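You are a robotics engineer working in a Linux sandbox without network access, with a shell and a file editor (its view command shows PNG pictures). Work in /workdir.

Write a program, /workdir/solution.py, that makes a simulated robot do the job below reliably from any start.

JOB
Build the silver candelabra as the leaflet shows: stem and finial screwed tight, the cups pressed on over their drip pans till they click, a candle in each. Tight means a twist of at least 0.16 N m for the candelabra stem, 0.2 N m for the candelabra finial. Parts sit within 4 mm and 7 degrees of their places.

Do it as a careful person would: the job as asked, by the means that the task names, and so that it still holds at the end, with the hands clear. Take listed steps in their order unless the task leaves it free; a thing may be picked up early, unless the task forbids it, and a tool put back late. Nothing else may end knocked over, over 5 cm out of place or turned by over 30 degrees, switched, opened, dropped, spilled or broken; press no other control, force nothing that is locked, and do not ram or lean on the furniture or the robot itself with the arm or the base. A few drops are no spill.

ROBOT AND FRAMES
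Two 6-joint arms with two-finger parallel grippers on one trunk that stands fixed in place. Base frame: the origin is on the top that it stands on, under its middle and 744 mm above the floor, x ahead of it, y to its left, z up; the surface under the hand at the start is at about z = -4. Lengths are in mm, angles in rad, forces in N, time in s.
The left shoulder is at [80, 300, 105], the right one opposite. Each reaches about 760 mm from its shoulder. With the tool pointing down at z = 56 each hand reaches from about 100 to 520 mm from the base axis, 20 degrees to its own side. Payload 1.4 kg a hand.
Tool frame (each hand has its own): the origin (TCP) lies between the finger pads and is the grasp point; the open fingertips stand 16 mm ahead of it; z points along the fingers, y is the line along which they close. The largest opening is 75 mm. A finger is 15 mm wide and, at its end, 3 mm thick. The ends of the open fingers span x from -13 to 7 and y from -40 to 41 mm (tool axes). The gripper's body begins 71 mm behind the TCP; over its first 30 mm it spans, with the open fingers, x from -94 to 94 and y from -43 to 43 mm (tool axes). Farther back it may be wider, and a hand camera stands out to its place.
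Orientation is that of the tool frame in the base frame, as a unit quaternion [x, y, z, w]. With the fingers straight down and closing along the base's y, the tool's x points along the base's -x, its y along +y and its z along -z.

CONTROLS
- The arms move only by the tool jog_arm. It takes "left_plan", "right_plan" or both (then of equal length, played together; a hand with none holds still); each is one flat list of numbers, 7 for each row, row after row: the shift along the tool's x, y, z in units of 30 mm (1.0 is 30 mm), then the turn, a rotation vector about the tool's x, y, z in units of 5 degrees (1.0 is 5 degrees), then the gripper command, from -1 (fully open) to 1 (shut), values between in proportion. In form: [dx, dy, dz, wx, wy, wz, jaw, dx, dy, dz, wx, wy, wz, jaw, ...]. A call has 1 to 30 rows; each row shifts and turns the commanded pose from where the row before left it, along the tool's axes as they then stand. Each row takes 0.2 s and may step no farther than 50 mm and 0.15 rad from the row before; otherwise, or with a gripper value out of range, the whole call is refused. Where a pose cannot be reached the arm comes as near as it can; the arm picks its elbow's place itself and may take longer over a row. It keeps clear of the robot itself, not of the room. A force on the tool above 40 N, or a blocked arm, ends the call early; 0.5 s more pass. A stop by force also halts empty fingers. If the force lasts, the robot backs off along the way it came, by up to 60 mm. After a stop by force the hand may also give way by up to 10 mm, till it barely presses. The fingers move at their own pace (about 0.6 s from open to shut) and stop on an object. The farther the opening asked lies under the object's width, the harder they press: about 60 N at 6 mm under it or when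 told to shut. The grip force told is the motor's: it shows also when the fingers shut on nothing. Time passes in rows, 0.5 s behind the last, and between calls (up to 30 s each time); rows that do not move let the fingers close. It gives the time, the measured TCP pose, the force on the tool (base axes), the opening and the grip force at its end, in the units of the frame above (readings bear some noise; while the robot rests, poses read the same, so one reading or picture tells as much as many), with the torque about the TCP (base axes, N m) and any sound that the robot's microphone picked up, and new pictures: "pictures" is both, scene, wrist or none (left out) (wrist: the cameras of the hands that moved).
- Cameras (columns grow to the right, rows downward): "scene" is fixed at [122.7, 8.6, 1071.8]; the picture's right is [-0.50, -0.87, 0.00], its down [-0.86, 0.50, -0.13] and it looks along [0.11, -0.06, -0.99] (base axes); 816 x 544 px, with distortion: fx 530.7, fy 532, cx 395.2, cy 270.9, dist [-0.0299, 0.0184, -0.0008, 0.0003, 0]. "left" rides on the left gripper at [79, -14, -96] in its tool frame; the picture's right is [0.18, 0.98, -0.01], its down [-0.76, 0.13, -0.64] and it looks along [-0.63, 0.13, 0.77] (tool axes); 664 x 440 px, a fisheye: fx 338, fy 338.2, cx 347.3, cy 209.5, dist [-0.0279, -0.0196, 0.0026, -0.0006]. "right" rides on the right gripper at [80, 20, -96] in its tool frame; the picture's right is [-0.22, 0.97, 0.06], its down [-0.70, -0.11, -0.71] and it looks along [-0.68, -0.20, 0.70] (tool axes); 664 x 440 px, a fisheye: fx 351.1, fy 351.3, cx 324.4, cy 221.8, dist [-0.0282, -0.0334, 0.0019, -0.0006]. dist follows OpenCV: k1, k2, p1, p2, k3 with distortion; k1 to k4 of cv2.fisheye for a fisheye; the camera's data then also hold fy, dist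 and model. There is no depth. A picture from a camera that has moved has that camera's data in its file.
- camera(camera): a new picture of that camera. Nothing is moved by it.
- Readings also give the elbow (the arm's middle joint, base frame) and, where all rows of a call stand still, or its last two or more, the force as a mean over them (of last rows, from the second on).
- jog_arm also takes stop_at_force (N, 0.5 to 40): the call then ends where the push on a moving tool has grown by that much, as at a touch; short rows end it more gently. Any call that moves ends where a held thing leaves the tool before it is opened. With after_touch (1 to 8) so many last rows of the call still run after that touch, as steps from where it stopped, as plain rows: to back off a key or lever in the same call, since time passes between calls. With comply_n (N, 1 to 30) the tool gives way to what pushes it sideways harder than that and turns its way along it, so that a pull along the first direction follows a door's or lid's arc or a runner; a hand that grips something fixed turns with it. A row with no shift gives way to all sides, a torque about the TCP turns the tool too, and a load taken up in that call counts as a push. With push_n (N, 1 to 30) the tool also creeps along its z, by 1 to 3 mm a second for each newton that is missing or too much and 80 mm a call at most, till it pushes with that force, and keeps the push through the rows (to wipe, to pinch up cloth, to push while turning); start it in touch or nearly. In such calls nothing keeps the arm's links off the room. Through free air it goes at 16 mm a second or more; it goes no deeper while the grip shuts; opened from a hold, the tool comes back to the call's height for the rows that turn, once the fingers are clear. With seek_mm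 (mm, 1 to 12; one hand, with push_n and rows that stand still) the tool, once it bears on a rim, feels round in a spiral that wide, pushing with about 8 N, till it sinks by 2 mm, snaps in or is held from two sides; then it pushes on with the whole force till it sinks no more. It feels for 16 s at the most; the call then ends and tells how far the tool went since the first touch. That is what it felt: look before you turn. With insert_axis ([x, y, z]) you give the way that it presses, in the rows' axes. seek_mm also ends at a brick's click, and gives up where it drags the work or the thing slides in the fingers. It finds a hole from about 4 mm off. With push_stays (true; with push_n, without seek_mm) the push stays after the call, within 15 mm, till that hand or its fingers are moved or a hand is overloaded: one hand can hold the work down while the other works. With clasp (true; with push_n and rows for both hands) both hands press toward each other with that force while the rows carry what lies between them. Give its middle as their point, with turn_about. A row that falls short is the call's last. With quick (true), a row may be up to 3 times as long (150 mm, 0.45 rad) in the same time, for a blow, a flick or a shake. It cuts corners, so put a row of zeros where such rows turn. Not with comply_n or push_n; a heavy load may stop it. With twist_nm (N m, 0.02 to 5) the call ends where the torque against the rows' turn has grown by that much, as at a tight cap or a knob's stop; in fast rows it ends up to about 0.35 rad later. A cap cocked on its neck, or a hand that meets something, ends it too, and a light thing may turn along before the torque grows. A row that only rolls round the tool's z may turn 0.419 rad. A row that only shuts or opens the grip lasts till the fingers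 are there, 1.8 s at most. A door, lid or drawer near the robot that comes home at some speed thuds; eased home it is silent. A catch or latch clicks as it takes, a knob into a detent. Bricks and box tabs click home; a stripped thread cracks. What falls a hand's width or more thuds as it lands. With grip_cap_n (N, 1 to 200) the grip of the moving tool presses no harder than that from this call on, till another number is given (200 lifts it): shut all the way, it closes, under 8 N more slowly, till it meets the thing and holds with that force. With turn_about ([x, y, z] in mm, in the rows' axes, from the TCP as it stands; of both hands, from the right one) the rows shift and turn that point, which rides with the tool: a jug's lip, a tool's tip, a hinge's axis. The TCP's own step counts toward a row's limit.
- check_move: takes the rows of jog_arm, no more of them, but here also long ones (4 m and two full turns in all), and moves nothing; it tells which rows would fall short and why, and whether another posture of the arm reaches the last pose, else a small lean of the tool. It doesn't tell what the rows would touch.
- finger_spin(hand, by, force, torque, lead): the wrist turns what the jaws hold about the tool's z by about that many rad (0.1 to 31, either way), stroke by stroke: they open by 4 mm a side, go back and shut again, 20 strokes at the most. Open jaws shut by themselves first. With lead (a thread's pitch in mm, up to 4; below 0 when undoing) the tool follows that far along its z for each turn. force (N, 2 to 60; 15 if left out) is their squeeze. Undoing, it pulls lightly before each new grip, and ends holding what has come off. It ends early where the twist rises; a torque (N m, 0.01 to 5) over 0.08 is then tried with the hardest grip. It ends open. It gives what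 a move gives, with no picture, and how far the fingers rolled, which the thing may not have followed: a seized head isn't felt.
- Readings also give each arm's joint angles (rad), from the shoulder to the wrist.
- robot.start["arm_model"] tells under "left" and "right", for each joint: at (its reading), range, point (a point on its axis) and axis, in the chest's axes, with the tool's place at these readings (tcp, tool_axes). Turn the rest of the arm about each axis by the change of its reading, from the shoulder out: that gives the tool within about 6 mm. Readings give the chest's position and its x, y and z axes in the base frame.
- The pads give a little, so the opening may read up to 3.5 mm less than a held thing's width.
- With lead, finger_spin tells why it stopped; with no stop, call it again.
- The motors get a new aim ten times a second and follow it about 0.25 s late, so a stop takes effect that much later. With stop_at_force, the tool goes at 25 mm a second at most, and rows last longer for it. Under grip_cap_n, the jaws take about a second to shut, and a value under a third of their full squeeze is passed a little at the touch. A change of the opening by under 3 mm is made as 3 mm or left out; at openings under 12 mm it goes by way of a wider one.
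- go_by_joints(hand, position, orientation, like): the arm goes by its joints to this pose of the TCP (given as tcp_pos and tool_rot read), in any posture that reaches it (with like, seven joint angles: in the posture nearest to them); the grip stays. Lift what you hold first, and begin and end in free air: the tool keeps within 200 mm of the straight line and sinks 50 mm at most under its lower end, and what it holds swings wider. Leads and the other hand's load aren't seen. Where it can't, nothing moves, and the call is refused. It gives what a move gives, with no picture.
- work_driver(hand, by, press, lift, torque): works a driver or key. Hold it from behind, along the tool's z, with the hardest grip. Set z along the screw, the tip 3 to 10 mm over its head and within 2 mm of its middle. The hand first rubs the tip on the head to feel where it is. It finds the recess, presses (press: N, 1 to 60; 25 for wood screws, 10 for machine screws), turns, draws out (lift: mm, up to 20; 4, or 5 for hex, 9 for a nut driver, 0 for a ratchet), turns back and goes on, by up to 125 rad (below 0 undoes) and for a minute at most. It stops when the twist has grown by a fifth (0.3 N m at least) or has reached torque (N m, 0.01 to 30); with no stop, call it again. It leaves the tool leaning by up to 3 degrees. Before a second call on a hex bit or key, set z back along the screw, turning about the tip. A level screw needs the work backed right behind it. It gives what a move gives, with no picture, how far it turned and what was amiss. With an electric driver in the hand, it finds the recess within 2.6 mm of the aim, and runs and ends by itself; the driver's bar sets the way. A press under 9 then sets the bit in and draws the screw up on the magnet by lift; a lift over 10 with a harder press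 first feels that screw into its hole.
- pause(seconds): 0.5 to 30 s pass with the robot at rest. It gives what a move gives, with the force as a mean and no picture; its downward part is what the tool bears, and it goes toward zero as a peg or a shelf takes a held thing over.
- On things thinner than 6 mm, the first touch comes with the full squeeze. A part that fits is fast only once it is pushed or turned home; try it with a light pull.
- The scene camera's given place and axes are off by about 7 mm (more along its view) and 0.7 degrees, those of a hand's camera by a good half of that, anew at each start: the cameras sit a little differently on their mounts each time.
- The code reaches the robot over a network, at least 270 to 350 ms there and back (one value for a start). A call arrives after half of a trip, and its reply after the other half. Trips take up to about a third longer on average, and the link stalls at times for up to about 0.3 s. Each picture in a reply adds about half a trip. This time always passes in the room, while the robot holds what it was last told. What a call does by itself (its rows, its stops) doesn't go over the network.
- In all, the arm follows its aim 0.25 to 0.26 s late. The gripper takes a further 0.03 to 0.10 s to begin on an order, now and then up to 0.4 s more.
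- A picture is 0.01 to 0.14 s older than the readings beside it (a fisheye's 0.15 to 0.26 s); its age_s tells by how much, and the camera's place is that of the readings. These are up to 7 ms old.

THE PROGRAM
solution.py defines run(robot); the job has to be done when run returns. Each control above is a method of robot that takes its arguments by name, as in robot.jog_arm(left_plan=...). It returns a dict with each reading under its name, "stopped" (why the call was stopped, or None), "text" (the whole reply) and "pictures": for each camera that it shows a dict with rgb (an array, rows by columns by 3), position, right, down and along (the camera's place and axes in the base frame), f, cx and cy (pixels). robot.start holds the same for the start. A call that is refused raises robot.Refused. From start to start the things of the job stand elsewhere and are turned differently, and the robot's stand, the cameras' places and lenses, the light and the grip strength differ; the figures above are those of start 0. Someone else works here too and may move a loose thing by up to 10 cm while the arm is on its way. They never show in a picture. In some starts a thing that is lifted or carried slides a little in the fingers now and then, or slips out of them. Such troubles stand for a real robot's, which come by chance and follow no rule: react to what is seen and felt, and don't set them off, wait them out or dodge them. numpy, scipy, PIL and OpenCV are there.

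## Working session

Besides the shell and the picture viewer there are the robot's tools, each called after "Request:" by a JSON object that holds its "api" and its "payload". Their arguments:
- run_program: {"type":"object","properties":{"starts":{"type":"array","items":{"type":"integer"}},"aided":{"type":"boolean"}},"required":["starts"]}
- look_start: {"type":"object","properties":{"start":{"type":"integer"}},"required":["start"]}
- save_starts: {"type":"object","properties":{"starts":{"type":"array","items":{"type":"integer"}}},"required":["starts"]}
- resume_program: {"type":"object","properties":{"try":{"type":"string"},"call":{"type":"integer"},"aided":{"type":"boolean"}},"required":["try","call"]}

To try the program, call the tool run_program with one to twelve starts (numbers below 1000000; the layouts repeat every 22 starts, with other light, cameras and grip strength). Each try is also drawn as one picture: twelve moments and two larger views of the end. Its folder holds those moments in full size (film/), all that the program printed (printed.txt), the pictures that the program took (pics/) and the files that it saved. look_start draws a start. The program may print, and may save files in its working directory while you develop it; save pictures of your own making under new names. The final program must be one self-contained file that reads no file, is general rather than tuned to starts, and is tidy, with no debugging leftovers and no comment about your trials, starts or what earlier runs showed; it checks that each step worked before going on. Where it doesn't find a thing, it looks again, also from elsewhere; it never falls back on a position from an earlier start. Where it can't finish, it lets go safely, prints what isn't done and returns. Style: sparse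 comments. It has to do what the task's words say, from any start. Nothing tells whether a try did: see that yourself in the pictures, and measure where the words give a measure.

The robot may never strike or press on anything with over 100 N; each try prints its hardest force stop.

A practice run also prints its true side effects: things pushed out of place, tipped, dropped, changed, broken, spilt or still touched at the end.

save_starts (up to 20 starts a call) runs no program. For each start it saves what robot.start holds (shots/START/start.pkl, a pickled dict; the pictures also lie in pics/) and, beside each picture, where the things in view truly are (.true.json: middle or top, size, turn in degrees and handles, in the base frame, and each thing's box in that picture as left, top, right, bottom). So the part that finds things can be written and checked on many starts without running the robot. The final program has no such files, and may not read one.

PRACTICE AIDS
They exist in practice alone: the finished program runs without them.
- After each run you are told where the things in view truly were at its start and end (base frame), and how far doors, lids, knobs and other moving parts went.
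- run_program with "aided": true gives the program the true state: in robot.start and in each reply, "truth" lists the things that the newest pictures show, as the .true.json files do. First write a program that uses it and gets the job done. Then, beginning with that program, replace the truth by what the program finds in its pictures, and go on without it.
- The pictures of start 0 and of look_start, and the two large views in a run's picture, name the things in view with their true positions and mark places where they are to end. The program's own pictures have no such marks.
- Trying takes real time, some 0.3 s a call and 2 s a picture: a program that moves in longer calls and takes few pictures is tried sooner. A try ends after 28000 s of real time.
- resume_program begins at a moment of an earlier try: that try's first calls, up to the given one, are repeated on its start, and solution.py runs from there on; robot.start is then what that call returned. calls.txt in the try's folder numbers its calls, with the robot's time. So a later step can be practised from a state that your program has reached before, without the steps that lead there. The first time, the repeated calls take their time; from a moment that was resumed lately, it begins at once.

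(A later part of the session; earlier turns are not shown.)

```bash
cd /workdir; cat src/00_head.py src/10_arm.py src/40_robot.py
```

```text
"""Builds the candelabra: stem, hub, finial, arms, drip pans, cups, candles."""
import contextlib
import copy
import functools
import itertools

import cv2
import numpy as np
from scipy import ndimage
from scipy.spatial import ConvexHull
from scipy.spatial.transform import Rotation

DEG = np.pi / 180
UP = np.array([0.0, 0.0, 1.0])
SIDE = {"left": -1.0, "right": 1.0}


class Failed(Exception):
    """A step did not work out."""


class Lost(Failed):
    """A part is not where it was thought to be."""

    def __init__(self, part, where):
        super().__init__(f"the {part.kind} is gone")
        self.part, self.where = part, where


class Stuck(Exception):
    """The job cannot be finished."""


# ---------------------------------------------------------------- geometry

def first(option):
    return option[0]


def unit(v):
    v = np.asarray(v, float)
    return v / (np.linalg.norm(v, axis=-1, keepdims=True) + 1e-12)


def norm(v):
    return np.linalg.norm(v, axis=-1)


def rotation(v):
    return Rotation.from_rotvec(v).as_matrix()


def rotvec(R):
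    return Rotation.from_matrix(R).as_rotvec()


def about(axis, angle):
    """Rotation matrices about the x, y or z axis (0, 1, 2)."""
    angle = np.asarray(angle, float)
    i, j = (axis + 1) % 3, (axis + 2) % 3
    R = np.zeros(angle.shape + (3, 3))
    R[..., axis, axis] = 1
    R[..., i, i] = R[..., j, j] = np.cos(angle)
    R[..., j, i] = np.sin(angle)
    R[..., i, j] = -R[..., j, i]
    return R


def frame(R=np.eye(3), p=(0, 0, 0)):
    R, p = np.asarray(R, float), np.asarray(p, float)
    T = np.zeros(np.broadcast_shapes(R.shape[:-2], p.shape[:-1]) + (4, 4))
    T[..., :3, :3], T[..., :3, 3], T[..., 3, 3] = R, p, 1
    return T


def inv(T):
    R = np.swapaxes(T[..., :3, :3], -1, -2)
    return frame(R, -(R @ T[..., :3, 3:])[..., 0])


def apply(T, P):
    P = np.asarray(P, float)
    if P.ndim == 1:
        return T[..., :3, :3] @ P + T[..., :3, 3]
    return P @ np.swapaxes(T[..., :3, :3], -1, -2) + T[..., None, :3, 3]


def shifted(T, v):
    return frame(p=v) @ T


def turned(T, R, centre):
    return frame(R, centre - R @ centre) @ T


def between(a, b):
    """The smallest rotation that takes direction a to direction b."""
    c = np.cross(a, b)
    return rotation(unit(c) * np.arctan2(norm(c), np.dot(a, b)))


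def tilt(T):
    return np.arccos(np.clip(T[..., 2, 2], -1, 1))


def heading(v):
    return np.arctan2(v[..., 1], v[..., 0])


def wrap(a, period=2 * np.pi):
    return (a + period / 2) % period - period / 2


# ---------------------------------------------------------------- kinematics

LOW = np.array([-2.583, -1.536, 0.035, -1.536, 0.035, -2.059])
HIGH = np.array([3.019, 2.059, 3.054, 1.536, 3.107, 2.059])
FLIP = np.diag([-1.0, 1.0, -1.0])
TCP = np.array([44.0, 0.0, 166.3])


class Chain:
    def __init__(self, name):
        self.name, self.side = name, SIDE[name]
        self.base, self.root = np.array([60, -300 * self.side, 105]), np.eye(4)

    def links(self, q):
        """Frames of the upper arm, forearm, wrist and tool."""
        q, s, quarter = np.moveaxis(q, -1, 0), self.side, np.pi / 2
        upper = self.root @ frame(about(2, s * q[0]), self.base) @ frame(about(1, q[1]), (20, 0, 0))
        fore = upper @ frame(about(1, q[2] - quarter), (0, 0, 264))
        wrist = fore @ frame(about(1, q[3] - quarter), (245, 0, 60))
        R = about(0, s * (quarter - q[4])) @ about(2, -s * q[5]) @ FLIP
        return upper, fore, wrist, wrist @ frame(R, R @ TCP - 74 * UP)

    def forward(self, q):
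        return self.links(q)[-1]

    def inverse(self, T):
        """Joint angles for tool poses, NaN where they are too far away."""
        T = inv(self.root) @ T
        R = T[..., :3, :3]
        wrist = T[..., :3, 3] - R @ TCP - self.base
        turn = heading(wrist)
        M = about(2, -turn) @ R @ FLIP
        pitch = np.arctan2(M[..., 0, 2], M[..., 2, 2])
        r, z = norm(wrist[..., :2]) - 20 + 74 * np.sin(pitch), wrist[..., 2] + 74 * np.cos(pitch)
        a, b = 264, np.hypot(245, 60)
        cos = (r * r + z * z - a * a - b * b) / (2 * a * b)
        bend = np.arccos(np.where(np.abs(cos) <= 1, cos, np.nan))
        shoulder = np.arctan2(r, z) - np.arctan2(b * np.sin(bend), a + b * cos)
        elbow = bend - np.arctan2(245, 60)
        return np.stack([self.side * turn, shoulder, elbow + np.pi / 2, pitch - shoulder - elbow + np.pi / 2,
                         np.pi / 2 + self.side * np.arcsin(np.clip(M[..., 1, 2], -1, 1)),
                         -self.side * np.arctan2(M[..., 1, 0], M[..., 1, 1])], -1)

    def jacobian(self, q, point=(0, 0, 0)):
        """Shift of a point of the tool, and the tool's turn, for each joint."""
        T, moved = self.forward(q), self.forward(q + 1e-5 * np.eye(6))
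        return np.c_[apply(moved, point) - apply(T, point), rotvec(moved[:, :3, :3] @ T[:3, :3].T)] / 1e-5


def play(q):
    """How far the joints are from their limits."""
    return np.nan_to_num(np.minimum(q - LOW, HIGH - q).min(-1), nan=-1)


def straight(a, b, steps):
    """Poses from a to b, without a."""
    t = np.linspace(0, 1, steps + 1)[1:, None]
    return frame(rotation(t * rotvec(b[:3, :3] @ a[:3, :3].T)) @ a[:3, :3], a[:3, 3] + t * (b - a)[:3, 3])


# ---------------------------------------------------------------- moving a soft arm

STIFFNESS = np.array([80, 80, 80, 10, 10, 10]) * 1000.0
FRICTION = np.array([0.33, 1.0, 0.9, 0.75, 0.7, 0.55]) * DEG
SLACK = np.array([0.16, 0.05, 0.05, 0.09, 0.15, 0.23]) * DEG
FLEX = np.array([0, 0.06, 0, 0.5, 0.3, 0]) * DEG / 1000
SCATTER = np.array([0.08, 0.25, 0.25, 0.2, 0.2, 0.15]) * DEG
SUBSETS = np.array(list(itertools.product((0, 1), repeat=6)))
HAND_WEIGHT, HAND_CENTRE = 10.8, (-31, 0, -112)


class Arm(Chain):
    """Paths are given in true joint angles; the aim is set ahead of them by friction and load."""

    def __init__(self, name, robot):
        super().__init__(name)
        self.robot, self.other, self.cast = robot, None, np.zeros(3, np.float32)
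        self.part, self.hold, self.width, self.next_postures, self.sounds = None, None, 0.0, [], ""
        self.read(robot.start)
        self.aim, self.drive, self.bias, self.aim_known = self.reading.copy(), np.zeros(6), np.zeros((2, 6)), True
        self.offset, self.flex, self.jaw, self.grip_cap = np.zeros(6), FLEX, 75.0, 200
        self.correction = np.zeros(3)
        self.mount = inv(self.forward(self.reading)) @ View(robot.start["pictures"][name]).pose

    def read(self, reply):
        self.reply = reply
        self.reading = np.delete(reply[self.name + "_joint angles"], 2)
        self.opening = reply[self.name + "_opening"]
        self.force = np.array(reply.get(self.name + "_mean force", reply[self.name + "_ft_force"]))
        self.torque = np.array(reply[self.name + "_ft_torque"])
        self.sounds += str(reply.get("heard") or "")

    def correct(self, error):
        """Takes the hand to be that much off where the joints put it, while it stays about here."""
        self.root, self.correction = shifted(self.root, error), self.correction + error

    def check_hold(self):
        if self.part is not None and self.opening < max(0.4 * self.width, self.width - 17):
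            part, self.part = self.part, None
            raise Lost(part, self.pose()[:3, 3])

    def load(self, q):
        if self.part is None:
            return np.zeros(6)
        return -self.part.weight * self.jacobian(q, apply(self.hold, self.part.balance))[:, 2]

    def bend(self, q):
        return self.flex * (self.load(q) - HAND_WEIGHT * self.jacobian(q, HAND_CENTRE)[:, 2])

    def joints(self):
        wound = np.clip((self.aim - self.reading) / (0.5 * DEG), -1, 1)
        return self.reading + self.offset + self.bend(self.reading) - SLACK * wound

    def pose(self):
        return self.forward(self.joints())

    def aim_for(self, q, drive, push=0.0, point=(0, 0, 0)):
        torque = -self.load(q) - push * self.jacobian(q, point)[:, 2]
        lead = torque / STIFFNESS + drive * FRICTION + ((1 - drive) * self.bias[0] + (1 + drive) * self.bias[1]) / 2
        return q - self.offset - self.bend(q) + lead + SLACK * np.clip(lead / (0.5 * DEG), -1, 1)

    def send(self, aims, rest=2, **options):
        """Plays the aims, one row each unless the step is too long for that."""
        path = [self.aim]
        for aim in np.clip(np.reshape(aims, (-1, 6)), LOW - 0.01, HIGH + 0.01):
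            if not np.abs(self.inverse(self.forward(aim)) - aim).max() < 1e-3:
                raise Failed("the pose is out of reach")
            step = inv(self.forward(path[-1])) @ self.forward(aim)
            count = int(max(norm(step[:3, 3]) / 46, norm(rotvec(step[:3, :3])) / 0.138)) + 1
            path += list(np.linspace(path[-1], aim, count + 1)[1:])
        path = np.array(path + path[-1:] * rest)
        T = self.forward(path)
        steps = inv(T[:-1]) @ T[1:]
        rows = columns(steps[:, :3, 3] / 30, rotvec(steps[:, :3, :3]) / (5 * DEG), [1 - self.jaw / 37.5]).round(9)
        for start in range(0, len(rows), 30):
            last = min(start + 30, len(rows))
            plan = {self.name + "_plan": rows[start:last].ravel().tolist()}
            self.read(self.robot.jog_arm(**plan, **(options if last == len(rows) else {})))
            self.aim = path[last]
            trouble = self.reply["stopped"] or next((v for k, v in self.reply.items() if "out of reach" in k), None)
            if trouble:
                self.aim, self.drive, self.aim_known = self.reading.copy(), np.zeros(6), False
            self.check_hold()
            if trouble:
                raise Failed(f"the {self.name} arm stopped: {trouble}")

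    def follow(self, path, push=0.0, point=(0, 0, 0), rest=2, **options):
        if play(np.asarray(path)).min() < -0.04:
            raise Failed("the path is out of reach")
        aims = []
        for before, q, force in zip([self.joints(), *path], path, np.broadcast_to(push, len(path))):
            self.drive = np.clip(self.drive + (q - before) / (0.1 * DEG), -1, 1)
            aims.append(self.aim_for(q, self.drive, force, point))
        self.send(aims, rest, **options)

    def line(self, goal, pace=12.0, start=None):
        """Joint path along a straight line, in rows of about that many mm."""
        start = self.pose() if start is None else start
        length = max(norm((goal - start)[:3, 3]), 200 * norm(rotvec(goal[:3, :3] @ start[:3, :3].T)))
        return list(self.inverse(straight(start, goal, int(length / pace) + 1)))

    def rows_through(self, corners):
        """A joint path through the corners, cut into rows that slow down at both ends."""
        if not np.isfinite(corners).all():
            raise Failed("the path is out of reach")
        Q = np.vstack([corners[:1]] + [np.linspace(a, b, 30)[1:] for a, b in zip(corners, corners[1:])])
        T = self.forward(Q)
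        steps = inv(T[:-1]) @ T[1:]
        length = np.max([norm(steps[:, :3, 3]) / 40, norm(rotvec(steps[:, :3, :3])) / 0.125,
                         np.abs(np.diff(Q, axis=0)).max(1) / 0.16], axis=0)
        s = np.r_[0, np.cumsum(length + 1e-9)]
        pace = np.r_[0.5, np.ones(int(s[-1])), 0.6, 0.25]
        at = np.cumsum(pace) / pace.sum() * s[-1]
        return list(np.stack([np.interp(at, s, q) for q in Q.T], 1))

    def learn(self, wanted, stuck=False):
        """After a move through free air, adapts the lead of each joint in the direction it went."""
        change = 0.6 * (wanted - self.joints()) + 0.3 * DEG * self.drive * stuck
        self.bias = np.clip(self.bias + change * [self.drive < -0.9, self.drive > 0.9], -1.5 * DEG, 1.5 * DEG)

    def trim(self, goal, point=(0, 0, 0), tolerance=(1, 1, 2, 2, 2, 2.5), tries=5):
        """Brings a point of the tool within so many mm and degrees, moving as few joints as will do."""
        scale = np.array(tolerance) * [1, 1, 1, DEG, DEG, DEG]
        for _ in range(tries):
            q, T = self.joints(), self.pose()
            error = np.r_[apply(goal, point) - apply(T, point), rotvec(goal[:3, :3] @ T[:3, :3].T)] / scale
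            parts = self.jacobian(q, point) / scale * SUBSETS[..., None]
            steps = np.linalg.solve(parts @ parts.swapaxes(1, 2) + 30 * np.eye(6), (parts @ error)[..., None])
            misses = norm((steps * parts).sum(1) - error) ** 2 + ((SCATTER[:, None] * parts) ** 2).sum((1, 2))
            step = steps[misses.argmin(), :, 0]
            if norm(error) < 1 or not step.any():
                return
            self.drive, before = np.where(step == 0, 0.4 * self.drive, np.sign(step)), self.reading
            self.send([self.aim_for(q + step, self.drive)], rest=2)
            self.learn(q + step, np.abs(self.reading - before) < 0.03 * DEG)

    def relax(self):
        self.drive = np.zeros(6)
        self.send([self.aim_for(self.joints(), self.drive)], 1)

    def grip(self, opening, force=None, rest=1):
        self.jaw = float(np.clip(opening, 0, 75))
        options = {} if force in (None, self.grip_cap) else {"grip_cap_n": force}
        self.grip_cap = force or self.grip_cap
        self.send([], rest, **options)

    def settle(self):
        """Rows are relative and their sum drifts; this tells the arm its aim outright."""
        T = inv(self.root) @ self.forward(self.aim)
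        try:
            self.read(self.robot.go_by_joints(
                hand=self.name, position=T[:3, 3].tolist(), like=np.insert(self.aim, 2, 0).tolist(),
                orientation=Rotation.from_matrix(T[:3, :3]).as_quat().tolist()))
            self.aim_known = True
        except self.robot.Refused:
            self.send([], 2)
```

```bash
cd /workdir; cat src/70_hands.py; cat src/90_planning.py
```

```text
# ---------------------------------------------------------------- looking round

LOOKOUTS = ((-0.1, 1.75, 1.44, 2.1, -1.88), (0.12, 1.27, 1.35, 1.05, 1.95),
            (-0.3, 1.66, 1.43, 1.44, 0.15), (0.1, 1.35, 1.43, 1.25, -0.7))
SWEEP = {"left": np.linspace(1.2, -0.8, 12), "right": np.linspace(1.2, -1.5, 16)}


class Eyes:
    def __init__(self, robot):
        self.arms = [Arm(name, robot) for name in SIDE]
        self.arms[0].other, self.arms[1].other = self.arms[::-1]
        self.room, self.ground, self.doubt = Room(self.arms), None, None

    def look(self, arm):
        arm.send([], 1, pictures="wrist")
        view = View(arm.reply["pictures"][arm.name])
        view.arm, view.pose = arm, arm.pose() @ arm.mount
        view.joints, view.openings = [arm.joints(), arm.other.joints()], [arm.opening, arm.other.opening]
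        view.clutter = robot_in(view)
        return view

    def move(self, arm, q):
        arm.correct(-arm.correction)
        for tried in range(3):
            if not arm.aim_known:
                arm.settle()
            try:
                path = arm.rows_through(self.room.route(arm, q, tried))
                arm.bias *= np.exp(-2 * norm(q - arm.joints()))
                arm.follow(path, rest=0)
                arm.settle()
                return arm.learn(q)
            except Lost:
                raise
            except Failed:
                if tried == 2:
                    raise

    def reach(self, arm, tool):
        arm.correct(-arm.correction)
        self.move(arm, arm.inverse(tool))

    def park(self, arm):
        arm.next_postures = arm.other.next_postures = []
        if np.abs(arm.joints() - PARKED).max() > 0.1:
            self.move(arm, PARKED)

    def sweep(self):
        views = []
        for arm in self.arms:
            self.park(arm)
            arm.grip(14, 200, rest=1)
        for arm in self.arms:
            for k, turn in enumerate(SWEEP[arm.name]):
                q = np.r_[turn, LOOKOUTS[k % 4]]
                if self.room.clearance(arm, q[None], arm.opening, now=True)[0] > 1.5:
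                    with contextlib.suppress(Failed):
                        self.move(arm, q)
                        views.append(self.look(arm))
            self.park(arm)
        return views

    def peek(self, point, count=2, near=200, steep=0.9):
        """Views of a point from near by, from above and from different sides."""
        views = []

        def rate(eyes):
            way = unit(eyes - point)
            alike = sum(np.maximum(0.6 - norm(way - unit(v.eye - point)), 0) for v in views)
            line = point + (eyes - point)[:, None] * np.linspace(0.12, 0.7, 12)[:, None]
            blocked = (self.room.distance(line, 20, self.room.parts + self.room.fixtures) < 10).any(1)
            return norm(eyes - point) / 150 + 4 * np.maximum(np.abs(steep - way[:, 2]) - 0.1, 0) + 4 * alike + 2 * blocked

        for _ in range(count):
            options = []
            for arm in self.arms:
                if norm(point - arm.base) < 950:
                    Q, _, cost = self.room.viewpoints(arm, point, rate, near, near + 260, now=False)
                    options += [(c, arm, q) for c, q in zip(cost[:1], Q)]
            if options:
                _, arm, q = min(options, key=first)
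                with contextlib.suppress(Failed):
                    self.park(arm.other)
                    self.move(arm, q)
                    views.append(self.ground.register(self.look(arm)))
        return views

    def missing(self):
        return {kind: count - sum(p.kind == kind for p in self.room.parts) for kind, count in NEEDED.items()}

    def explore(self):
        room, views = self.room, self.sweep()
        self.ground = ground = Ground(self.arms, views, calibrate(self.arms, views))
        spots = table_grid(STEP, 0)[..., :2]
        from_arms, from_trays = (np.min([norm(spots - p[:2]) for p in points], 0) for points in (
            [a.base for a in self.arms], [np.array([300, -150]), *(p.centre for p in ground.trays)]))
        self.doubt = np.float32(0.4 * grown(ground.covered([], 190), -10) + 0.3 * footprint(ground.mats, -20) + ~grown(ground.top, 20)
                                + np.maximum(from_arms - 620, 0) / 600 + np.maximum(from_trays - 380, 0) / 400)
        room.fixtures, chart = ground.fixtures, Chart(ground, views)
        room.parts, unsure = chart.search(NEEDED, room.fixtures, self.doubt)
        room.set_map(ground.table, ground.heights(room.parts + unsure))
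        self.seek(chart, [p.centre for p in unsure if self.missing()[p.kind]], self.doubt, 14)
        room.set_map(ground.table, ground.heights(room.parts))

    def seek(self, chart, hints, doubt, patience):
        """Has a closer look at the likeliest spots till nothing is missing."""
        room, spots = self.room, table_grid(STEP, 0)[..., :2]
        seen, chart.bodies = np.zeros(doubt.shape, bool), [p.body for p in room.parts if p.top > room.table + 60]
        for _ in range(patience):
            if not any(self.missing().values()):
                break
            hints = [h for h in hints if not seen[map_cell(h)] and all(norm(h - p.centre) > 20 for p in room.parts)]
            promise = chart.glints(room.parts + room.fixtures, doubt) + 0.35 * np.exp(-blur(chart.sums[1, ..., 3], 8) / 0.3)
            spot = hints.pop(0)[:2] if hints else spots.reshape(-1, 2)[np.argmax(promise - 2 * seen)]
            for view in self.peek(np.r_[spot, room.table + 15]):
                chart.add(view)
            away = norm(spots - spot)
            seen |= away < 60
            room.parts += chart.search(self.missing(), room.parts + room.fixtures, np.minimum(doubt, 0.1) + (away > 130), 14)[0]

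    def examine(self, part):
        """Has a closer look at a loose part."""
        chart, part.examined = Chart(self.ground, []), True
        chart.views = self.peek(part.centre, 3)
        if chart.views and chart.merit(part, [p for p in self.room.parts + self.room.fixtures if p is not part]) < 0.95:
            raise Lost(part, part.centre)

    def find_again(self, where):
        """Looks for what is missing: round that point, then all over the table."""
        room, chart = self.room, Chart(self.ground, [], [p.body for p in self.room.parts if p.placed])
        for view in self.peek(np.r_[where[:2], room.table + 15], 3, 270):
            chart.add(view)
        doubt = self.doubt + np.maximum(norm(table_grid(STEP, 0)[..., :2] - where[:2]) - 130, 0) / 500
        for patience in (2, 12):
            found, unsure = chart.search(self.missing(), room.parts + room.fixtures, doubt, 40)
            room.parts += found
            self.seek(chart, [p.centre for p in unsure if self.missing()[p.kind]], doubt, patience)
            if patience == 12 or not any(self.missing().values()):
                return
            doubt = self.doubt
            for view in self.sweep():
                chart.add(self.ground.register(view))


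# ---------------------------------------------------------------- handling parts

class Hands(Eyes):
    def neighbours(self, *parts):
        return [p.body for p in self.room.parts + self.room.fixtures if p not in parts and gaps(parts[0], p).min() < 120]

    def pick(self, arm, part, grasp):
        grasps = GRASPS[part.kind]
        self.park(arm.other)
        arm.jaw = grasps.opening[grasp[0]]
        self.reach(arm, part.pose @ grasps.poses[grasp] @ BACK)
        view = self.look(arm)
        pose, score = fit([view], *part.body, freedom([3.5, 3.5, 1.2], [1.5, 1.5, 4]), self.neighbours(part))
        if score < 0.8 * PLAIN[part.kind]:
            raise Lost(part, part.centre)
        arm.correct(part.centre - apply(pose, part.shape.centre))
        part.pose = shifted(pose, arm.correction)
        tool = part.pose @ grasps.poses[grasp]
        arm.follow(arm.line(tool @ frame(p=-22 * UP), 8) + arm.line(tool, 6, tool @ frame(p=-22 * UP)), rest=1)
        arm.trim(tool, (0, 0, 10), (2, 2, 1.5, 3, 3, 3), 2)
        arm.grip(0, grasps.force, rest=3)
        if abs(arm.opening - grasps.width[grasp[0]]) > (3 if grasps.proper[grasp[0]] else 5):
            self.let_go(arm, grasps.opening[grasp[0]])
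            raise Lost(part, part.centre)
        arm.part, arm.hold, arm.width = part, inv(arm.pose()) @ part.pose, arm.opening
        arm.hold[1, 3] -= apply(arm.hold, grasps.poses[grasp][:3, 3])[1]
        part.placed, part.seat = False, None
        lifted = shifted(arm.pose(), lift_for(part) * UP)
        arm.follow(arm.line(lifted, 7) + (arm.line(tool @ BACK, 12, lifted) if lift_for(part) < 20 else []))
        self.find_hold(arm, self.look(arm), 2)

    def find_hold(self, arm, view, doubt=1.0):
        """Sees how the part sits between the fingers; if it has slid, tries more widely."""
        part, tool, best = arm.part, arm.pose(), (None, -1)
        for turn in (0, 0, -15, 15, -32, 32, -55, 55):
            free = freedom(doubt * np.array([1.5, 0.6, 1.5]), doubt * np.array([1.2, 3, 1.2]), tool[:3, :3])
            hold = turned(arm.hold, about(1, turn * DEG), 8 * UP)
            found = fit([view], part.shape, tool @ hold, free, [p.body for p in self.room.parts if p.placed], apply(inv(hold), 8 * UP))
            best, doubt = found if found[1] > 1.15 * best[1] else best, 3
            if best[1] > PLAIN[part.kind]:
                break
        part.pose, arm.hold = best[0], inv(tool) @ best[0]
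        return best[1]

    def let_go(self, arm, opening=None):
        opening = opening or arm.opening + (10 if arm.opening < 12 else 16)
        arm.part = None
        arm.relax()
        arm.grip(opening)
        arm.follow(arm.line(arm.pose() @ BACK, 9))

    def turn_for(self, arm, pose, lift=30 * UP, extra=lambda tools: 0, roughly=False):
        """Picks, of the part's equal turns, the one in which the arm best brings it to that pose."""
        count = GRASPS[arm.part.kind].poses.shape[1]
        holds = frame(about(2, np.arange(count) * 2 * np.pi / count)) @ inv(arm.hold)
        cost = hold_costs(self.room, arm, arm.part, pose, lift, holds=holds[None], roughly=roughly)[0] + extra(pose @ holds)
        arm.hold = inv(holds[cost.argmin()])
        return cost.min()

    def put_down(self, arm, pose):
        part = arm.part
        self.reach(arm, shifted(pose, 30 * UP) @ inv(arm.hold))
        self.find_hold(arm, self.look(arm))
        tool = pose @ inv(arm.hold)
        arm.follow(arm.line(shifted(tool, 7 * UP), 6))
        arm.trim(shifted(tool, 7 * UP), tolerance=(6, 6, 3, 2, 2, 2), tries=2)
        path = arm.line(shifted(arm.pose(), (tool[2, 3] - 2 - arm.pose()[2, 3]) * UP), 2.5)
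        arm.follow(path, np.linspace(0, 1 + part.weight, len(path)))
        part.pose = shifted(pose, (arm.pose() - tool)[:3, 3] * [1, 1, 0])
        self.let_go(arm)
        part.pose, score = fit([self.look(arm)], *part.body, freedom([5, 5, 1], [2, 2, 8]), self.neighbours(part))
        if score < PLAIN[part.kind]:
            raise Lost(part, part.centre)


# ---------------------------------------------------------------- planning

HOSTS = {"stem": "foot", "hub": "stem", "finial": "hub", "arm": "hub", "pan": "arm", "cup": "arm", "candle": "cup"}
STAGE = {kind: k for k, kind in enumerate(["foot", *HOSTS])}
STEADY = {"arm": [80, -80], "cup": [0, 77], "pan": [0], "candle": [0]}
DETOUR = 3.0


def seats_for(kind, parts, hub_turn=0.0):
    """The seats for that kind, each with the part that sits in it."""
    turns = np.arange(4) * np.pi / 2 if kind == "arm" else [hub_turn * (kind == "hub")]
    seats = [Seat(kind, host, turn) for host in parts if host.placed and host.kind == HOSTS[kind] for turn in turns]
    return [(seat, next((p for p in parts if p.kind == kind and norm(seat.miss(p.pose) * [1, 1, 0.4]) < 14), None)) for seat in seats]


def steady(kind):
    """Some of the poses in which a part can be left lying or standing."""
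    poses = resting(kind)[0]
    angles = np.round(np.arctan2(poses[:, 2, 1], poses[:, 2, 2]) / DEG)
    return np.vstack([poses[angles == a][::max(1, (angles == a).sum() // 12)] for a in STEADY.get(kind, RESTS[kind])])


class Stops:
    """Poses to set a part down in on its way. Their costs are rough till they come into question."""

    def __init__(self, room, part, poses, fees, wanted):
        self.room, self.part, self.poses, self.fees, self.wanted = room, part, poses, fees, wanted
        self.costs, self.exact = None, np.zeros(len(poses), bool)

    def cost(self, pose, roughly):
        return np.float32([hold_costs(self.room, arm, self.part, pose, 30 * UP, self.wanted, roughly=roughly).min(-1) for arm in self.room.arms])

    def best(self, source, goal):
        """The cost by way of the best stop, its pose, and the cost of each hold there."""
        if self.costs is None:
            self.costs = np.array([self.cost(pose, True) for pose in self.poses])
        while True:
            there, onward = ((self.costs + end[:, self.wanted]).min((1, 2)) for end in (source, goal))
            total = there + np.minimum(onward, HOPELESS) + self.fees
            k = total.argmin()
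            if self.exact[k]:
                costs = np.full(source.shape, np.inf)
                costs[:, self.wanted] = self.costs[k]
                return total[k], self.poses[k], costs
            self.costs[k], self.exact[k] = self.cost(self.poses[k], False), True


class Builder(Fitter):
    def __init__(self, robot):
        super().__init__(robot)
        self.grudges, self.hub_turn = {kind: np.zeros((2, len(g.cost))) for kind, g in GRASPS.items()}, 0.0

    def looking_ahead(self, kind):
        """The room as it will be once all parts of that kind are on."""
        parts = self.built()
        for stage in list(HOSTS)[:STAGE[kind]]:
            parts += [seat.ghost() for seat, sitter in seats_for(stage, parts, self.hub_turn) if sitter is None]
        return self.room.imagining(parts + [p for p in self.room.parts if STAGE[p.kind] > STAGE[kind] and not p.placed])

    def pick_costs(self, part):
        grasps = GRASPS[part.kind]
        costs = np.array([hold_costs(self.room, arm, part, part.pose, lift_for(part) * UP) for arm in self.arms])
        return costs + (np.where(grasps.proper, 0.3, 1) * grasps.cost + self.grudges[part.kind])[..., None]

    def seat_costs(self, seat, part):
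        grasps = GRASPS[seat.kind]
        costs = np.full((2, len(grasps.cost)), np.inf)
        for arm, row in zip(self.arms, costs):
            cost = hold_costs(self.room, arm, part, seat.pose, seat.lift, grasps.proper)
            cost[cost < np.inf] += self.hidden(arm, seat, seat.pose @ grasps.poses[grasps.proper][cost < np.inf])
            row[grasps.proper] = cost.min(-1)
        return costs + 0.7 * grasps.cost

    def outlook(self, hub_turn):
        """How hard the seats will be to reach with the hub turned like that."""
        self.hub_turn, total = hub_turn, 0
        for kind in ("hub", "arm", "pan", "candle"):
            with self.looking_ahead(kind):
                total += sum(min(self.seat_costs(p.seat, p).min(), HOPELESS) for p in self.built() if p.kind == kind)
        return total

    def free_poses(self, part):
        """Poses in which the part can rest on a free spot of the table, and a fee for each."""
        room, spots = self.room, table_grid(STEP, 0)[..., :2]
        taken = footprint([p for p in room.parts + room.fixtures if p is not part], 2) | ~grown(self.ground.top, -50)
        away = norm(spots - self.built()[0].centre[:2])
        taken |= np.kron(room.heights > 0, np.ones((4, 4), bool)) | (away < 95)
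        space, reaches = ndimage.distance_transform_edt(~taken) * STEP, [norm(spots - arm.base[:2]) for arm in self.arms]
        fee = (np.maximum(part.shape.radius + 45 - space, 0) / 25) ** 2 + np.maximum(100 - spots[..., 0], 0) / 40 + away / 600
        rests, poses, fees = steady(part.kind), [], []
        for reach in reaches * 3 + [np.maximum(*reaches)] * 3:
            cell = np.unravel_index(np.argmin(fee + ((reach - 340) / 130) ** 2), fee.shape)
            poses += list(shifted(rests, [*spots[cell], room.table]))
            fees += [DETOUR + fee[cell]] * len(rests)
            fee[norm(spots - spots[cell]) < 70] += 20
        return poses, np.array(fees)

    def stops(self, part, ends):
        wanted = np.unique([np.argsort(end, axis=1)[:, :40] for end in ends])
        return Stops(self.room, part, *self.free_poses(part), wanted)

    def carry(self, part, picks, place, costs):
        """Takes the part to a seat or to a pose on the table."""
        grasps = GRASPS[part.kind]
        total = picks + costs[..., None]
        if total.min() == np.inf:
            raise Stuck(f"no hand can move the {part.kind}")
        side, *grasp = np.unravel_index(total.argmin(), total.shape)
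        alike = np.exp(-4 * ((grasps.poses[:, 0] - grasps.poses[grasp[0], 0])[:, :3, :3] ** 2).sum((1, 2)))
        self.grudges[part.kind][side] += 0.3 + alike
        self.pick(self.arms[side], part, tuple(grasp))
        if isinstance(place, Seat):
            self.insert(self.arms[side], place)
        else:
            self.set_down(self.arms[side], place)
        self.grudges[part.kind][:] = 0

    def set_down(self, arm, pose=None):
        arm.correct(-arm.correction)
        if pose is None or self.turn_for(arm, pose) > 15:
            poses, fees = self.free_poses(arm.part)
            best = np.argsort([self.turn_for(arm, pose, roughly=True) for pose in poses] + fees)[:20]
            pose = poses[min(best, key=lambda k: self.turn_for(arm, poses[k]) + fees[k])]
            self.turn_for(arm, pose)
        self.put_down(arm, pose)

    def set_aside(self, part, picks):
        source, proper = picks.min(-1), np.where([GRASPS[part.kind].proper] * 2, GRASPS[part.kind].cost, np.inf)
        self.carry(part, picks, *self.stops(part, [source, proper]).best(source, proper)[1:])

    def make_room(self, kind):
        """Moves a part away that would be hard to get at under the growing candelabra. Tells if it did."""
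        for part in self.room.parts:
            if not part.placed and STAGE[part.kind] >= STAGE[kind] + (NEEDED[kind] == 1) and norm(part.centre - self.built()[0].centre) < 260:
                with self.looking_ahead(part.kind):
                    later = self.pick_costs(part).min()
                if later > 4 and (picks := self.pick_costs(part)).min() < min(later - 3, 8):
                    self.set_aside(part, picks)
                    return True
        return False

    def unblock(self, part, cost):
        """Moves a neighbour away that keeps the hand from the part. Tells if it did."""
        near = [p for p in self.room.parts if p is not part and not p.placed and norm(p.centre - part.centre) < 220]
        near, options = sorted(near, key=lambda p: norm(p.centre - part.centre) - p.top)[:5], []
        for group in [*itertools.combinations(near, 1), *itertools.combinations(near, 2)]:
            with self.room.imagining([p for p in self.room.parts if p not in group]):
                options.append((self.pick_costs(part).min() + DETOUR * len(group), group))
        for total, group in sorted(options, key=first)[:4]:
            picks, other = min(((self.pick_costs(p), p) for p in group), key=lambda o: o[0].min())
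            if total + picks.min() < cost:
                self.set_aside(other, picks)
                return True
        return False

    def next_move(self, kind):
        """The first step of the easiest way to seat all parts of that kind: a part, its next place, the costs there."""
        seats, sitters = zip(*seats_for(kind, self.room.parts, self.hub_turn))
        sources = {p: self.pick_costs(p).min(-1) for p in self.room.parts if p.kind == kind and not p.placed}
        every, others = frozenset(range(len(seats))), [p for p in self.room.parts if p.kind != kind]

        @functools.cache
        def goal(k, filled):
            with self.room.imagining(others + [seats[j].ghost() for j in filled]):
                return self.seat_costs(seats[k], seats[k].ghost())

        @functools.cache
        def way(part, k, filled):
            source, end = sources[part], goal(k, filled)
            direct = ((source + end).min(), seats[k], end)
            return direct if direct[0] <= DETOUR + source.min() + end.min() else min(direct, stops.best(source, end), key=first)

        @functools.cache
        def plan(loose, filled, may_shift):
            options = []
            for k in every - filled if loose else ():
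                for part in {sitters[k]} & loose or loose:
                    cost, *place = way(part, k, filled)
                    rest = plan(loose - {part}, filled | {k}, True)[0]
                    options.append((min(cost, 999) * (1 + len(loose) / 50) + rest, part, *place))
                # A lying arm can be put in from one side only, so it may have to go by way of another socket.
                for j in filled if may_shift and kind == "arm" and sitters[k] not in loose else ():
                    if not self.resting_on(sitters[j]):
                        cost = DETOUR + 1 + (goal(j, filled - {j}) + goal(k, filled - {j})).min()
                        rest = plan(loose, filled - {j} | {k}, False)[0]
                        options.append((cost + rest, sitters[j], seats[k], goal(k, filled - {j})))
            return min(options, key=first, default=(0,))

        taken = frozenset(k for k in every if sitters[k] and sitters[k].placed)
        ends = [*sources.values(), *(goal(k, filled - {k}) for k in every for filled in (taken, every))]
        stops = self.stops(next(iter(sources)), ends)
        return plan(frozenset(sources), taken, True)[1:]

    def install(self, kind):
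        part, place, costs = self.next_move(kind)
        picks = self.pick_costs(part)
        if not (part.placed or part.examined) and (picks.min() > 2 or part.merit < 1.15):
            self.examine(part)
        elif picks.min() < 4 or not self.unblock(part, picks.min()):
            self.carry(part, picks, place, costs)

    def resting_on(self, host):
        direct = [p for p in self.built() if p.seat and p.seat.host is host]
        return direct + [p for part in direct for p in self.resting_on(part)]

    def inspect(self):
        """Finds the candelabra again, and gives up the parts that are no longer on it."""
        built = self.built()
        views = self.peek(np.mean([p.centre for p in built], 0), 3, 260, 0.6)
        if self.refit(views, freedom([4, 4, 0.5], [0, 0, 6 * (len(built) > 2)])) < 0.15:
            foot, away = built[0], norm(table_grid(STEP, 0)[..., :2] - built[0].centre[:2])
            views += self.peek(foot.centre, 3, 300)
            for found in sum(Chart(self.ground, views).search({"foot": 1}, self.room.fixtures, np.float32(away > 190)), [])[:1]:
                shift = (found.centre - foot.centre) * [1, 1, 0]
                for part in built:
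                    part.pose = shifted(part.pose, shift)
            self.refit(views, freedom([2, 2, 0.5], [0, 0, 20 * (len(built) > 2)]))
        for part in built[1:]:
            if fit(views, *part.body, freedom(1.5, 1.5), self.neighbours(part))[1] < 0.6 * PLAIN[part.kind]:
                self.room.parts = [p for p in self.room.parts if p not in [part, *self.resting_on(part)]]

    def next_kind(self):
        return next((kind for kind in HOSTS if sum(p.kind == kind for p in self.built()) < NEEDED[kind]), None)

    def recover(self, trouble):
        if isinstance(trouble, Lost) and not trouble.part.placed and trouble.part in self.room.parts:
            self.room.parts.remove(trouble.part)
        for arm in self.arms:
            if not arm.aim_known:
                arm.settle()
            if arm.part is not None:
                self.park(arm.other)
                with contextlib.suppress(Failed):
                    arm.follow(arm.line(shifted(arm.pose(), 25 * UP), 6))
                self.set_down(arm)
        if not isinstance(trouble, Lost) or trouble.part.placed or trouble.where[2] > self.room.table + 70:
            self.inspect()
        if any(self.missing().values()):
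            self.find_again(trouble.where if isinstance(trouble, Lost) else self.built()[0].centre)

    def build(self):
        self.explore()
        if self.missing()["foot"]:
            raise Stuck("the foot is not to be found")
        trouble, failures = None, 0
        for _ in range(150):
            try:
                if trouble:
                    self.recover(trouble)
                trouble, kind = None, self.next_kind()
                slack = [p for p in self.built() if p.kind in ("stem", "finial") and not p.fast]
                if kind in ("stem", "hub") and not slack:
                    self.hub_turn = min(np.arange(6) * np.pi / 12, key=self.outlook)
                if slack:
                    self.screw(slack[0])
                elif kind is None:
                    self.inspect()
                    if self.next_kind() is None:
                        return
                elif all(p.placed for p in self.room.parts if p.kind == kind):
                    failures += 8
                    raise Failed(f"a {kind} is not to be found")
                elif not self.make_room(kind):
                    self.install(kind)
            except Failed as error:
                print(error)
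                trouble, failures = error, failures + 1
            if failures > 30:
                break
        raise Stuck("too much has gone wrong")

    def withdraw(self):
        for arm in self.arms:
            with contextlib.suppress(Failed):
                if arm.part is not None:
                    self.set_down(arm)
        for arm in self.arms:
            with contextlib.suppress(Failed):
                self.park(arm)


def run(robot):
    builder = Builder(robot)
    try:
        builder.build()
        print("The candelabra is built.")
    except (Stuck, Failed, robot.Refused) as error:
        done = [p.kind for p in builder.built() if p.fast or p.kind not in ("stem", "finial", "cup")]
        left = [f"{count - done.count(kind)} {kind}" for kind, count in NEEDED.items() if done.count(kind) < count]
        print(f"Stopped, as {error}. Not done: {', '.join(left)}.")
    builder.withdraw()
```

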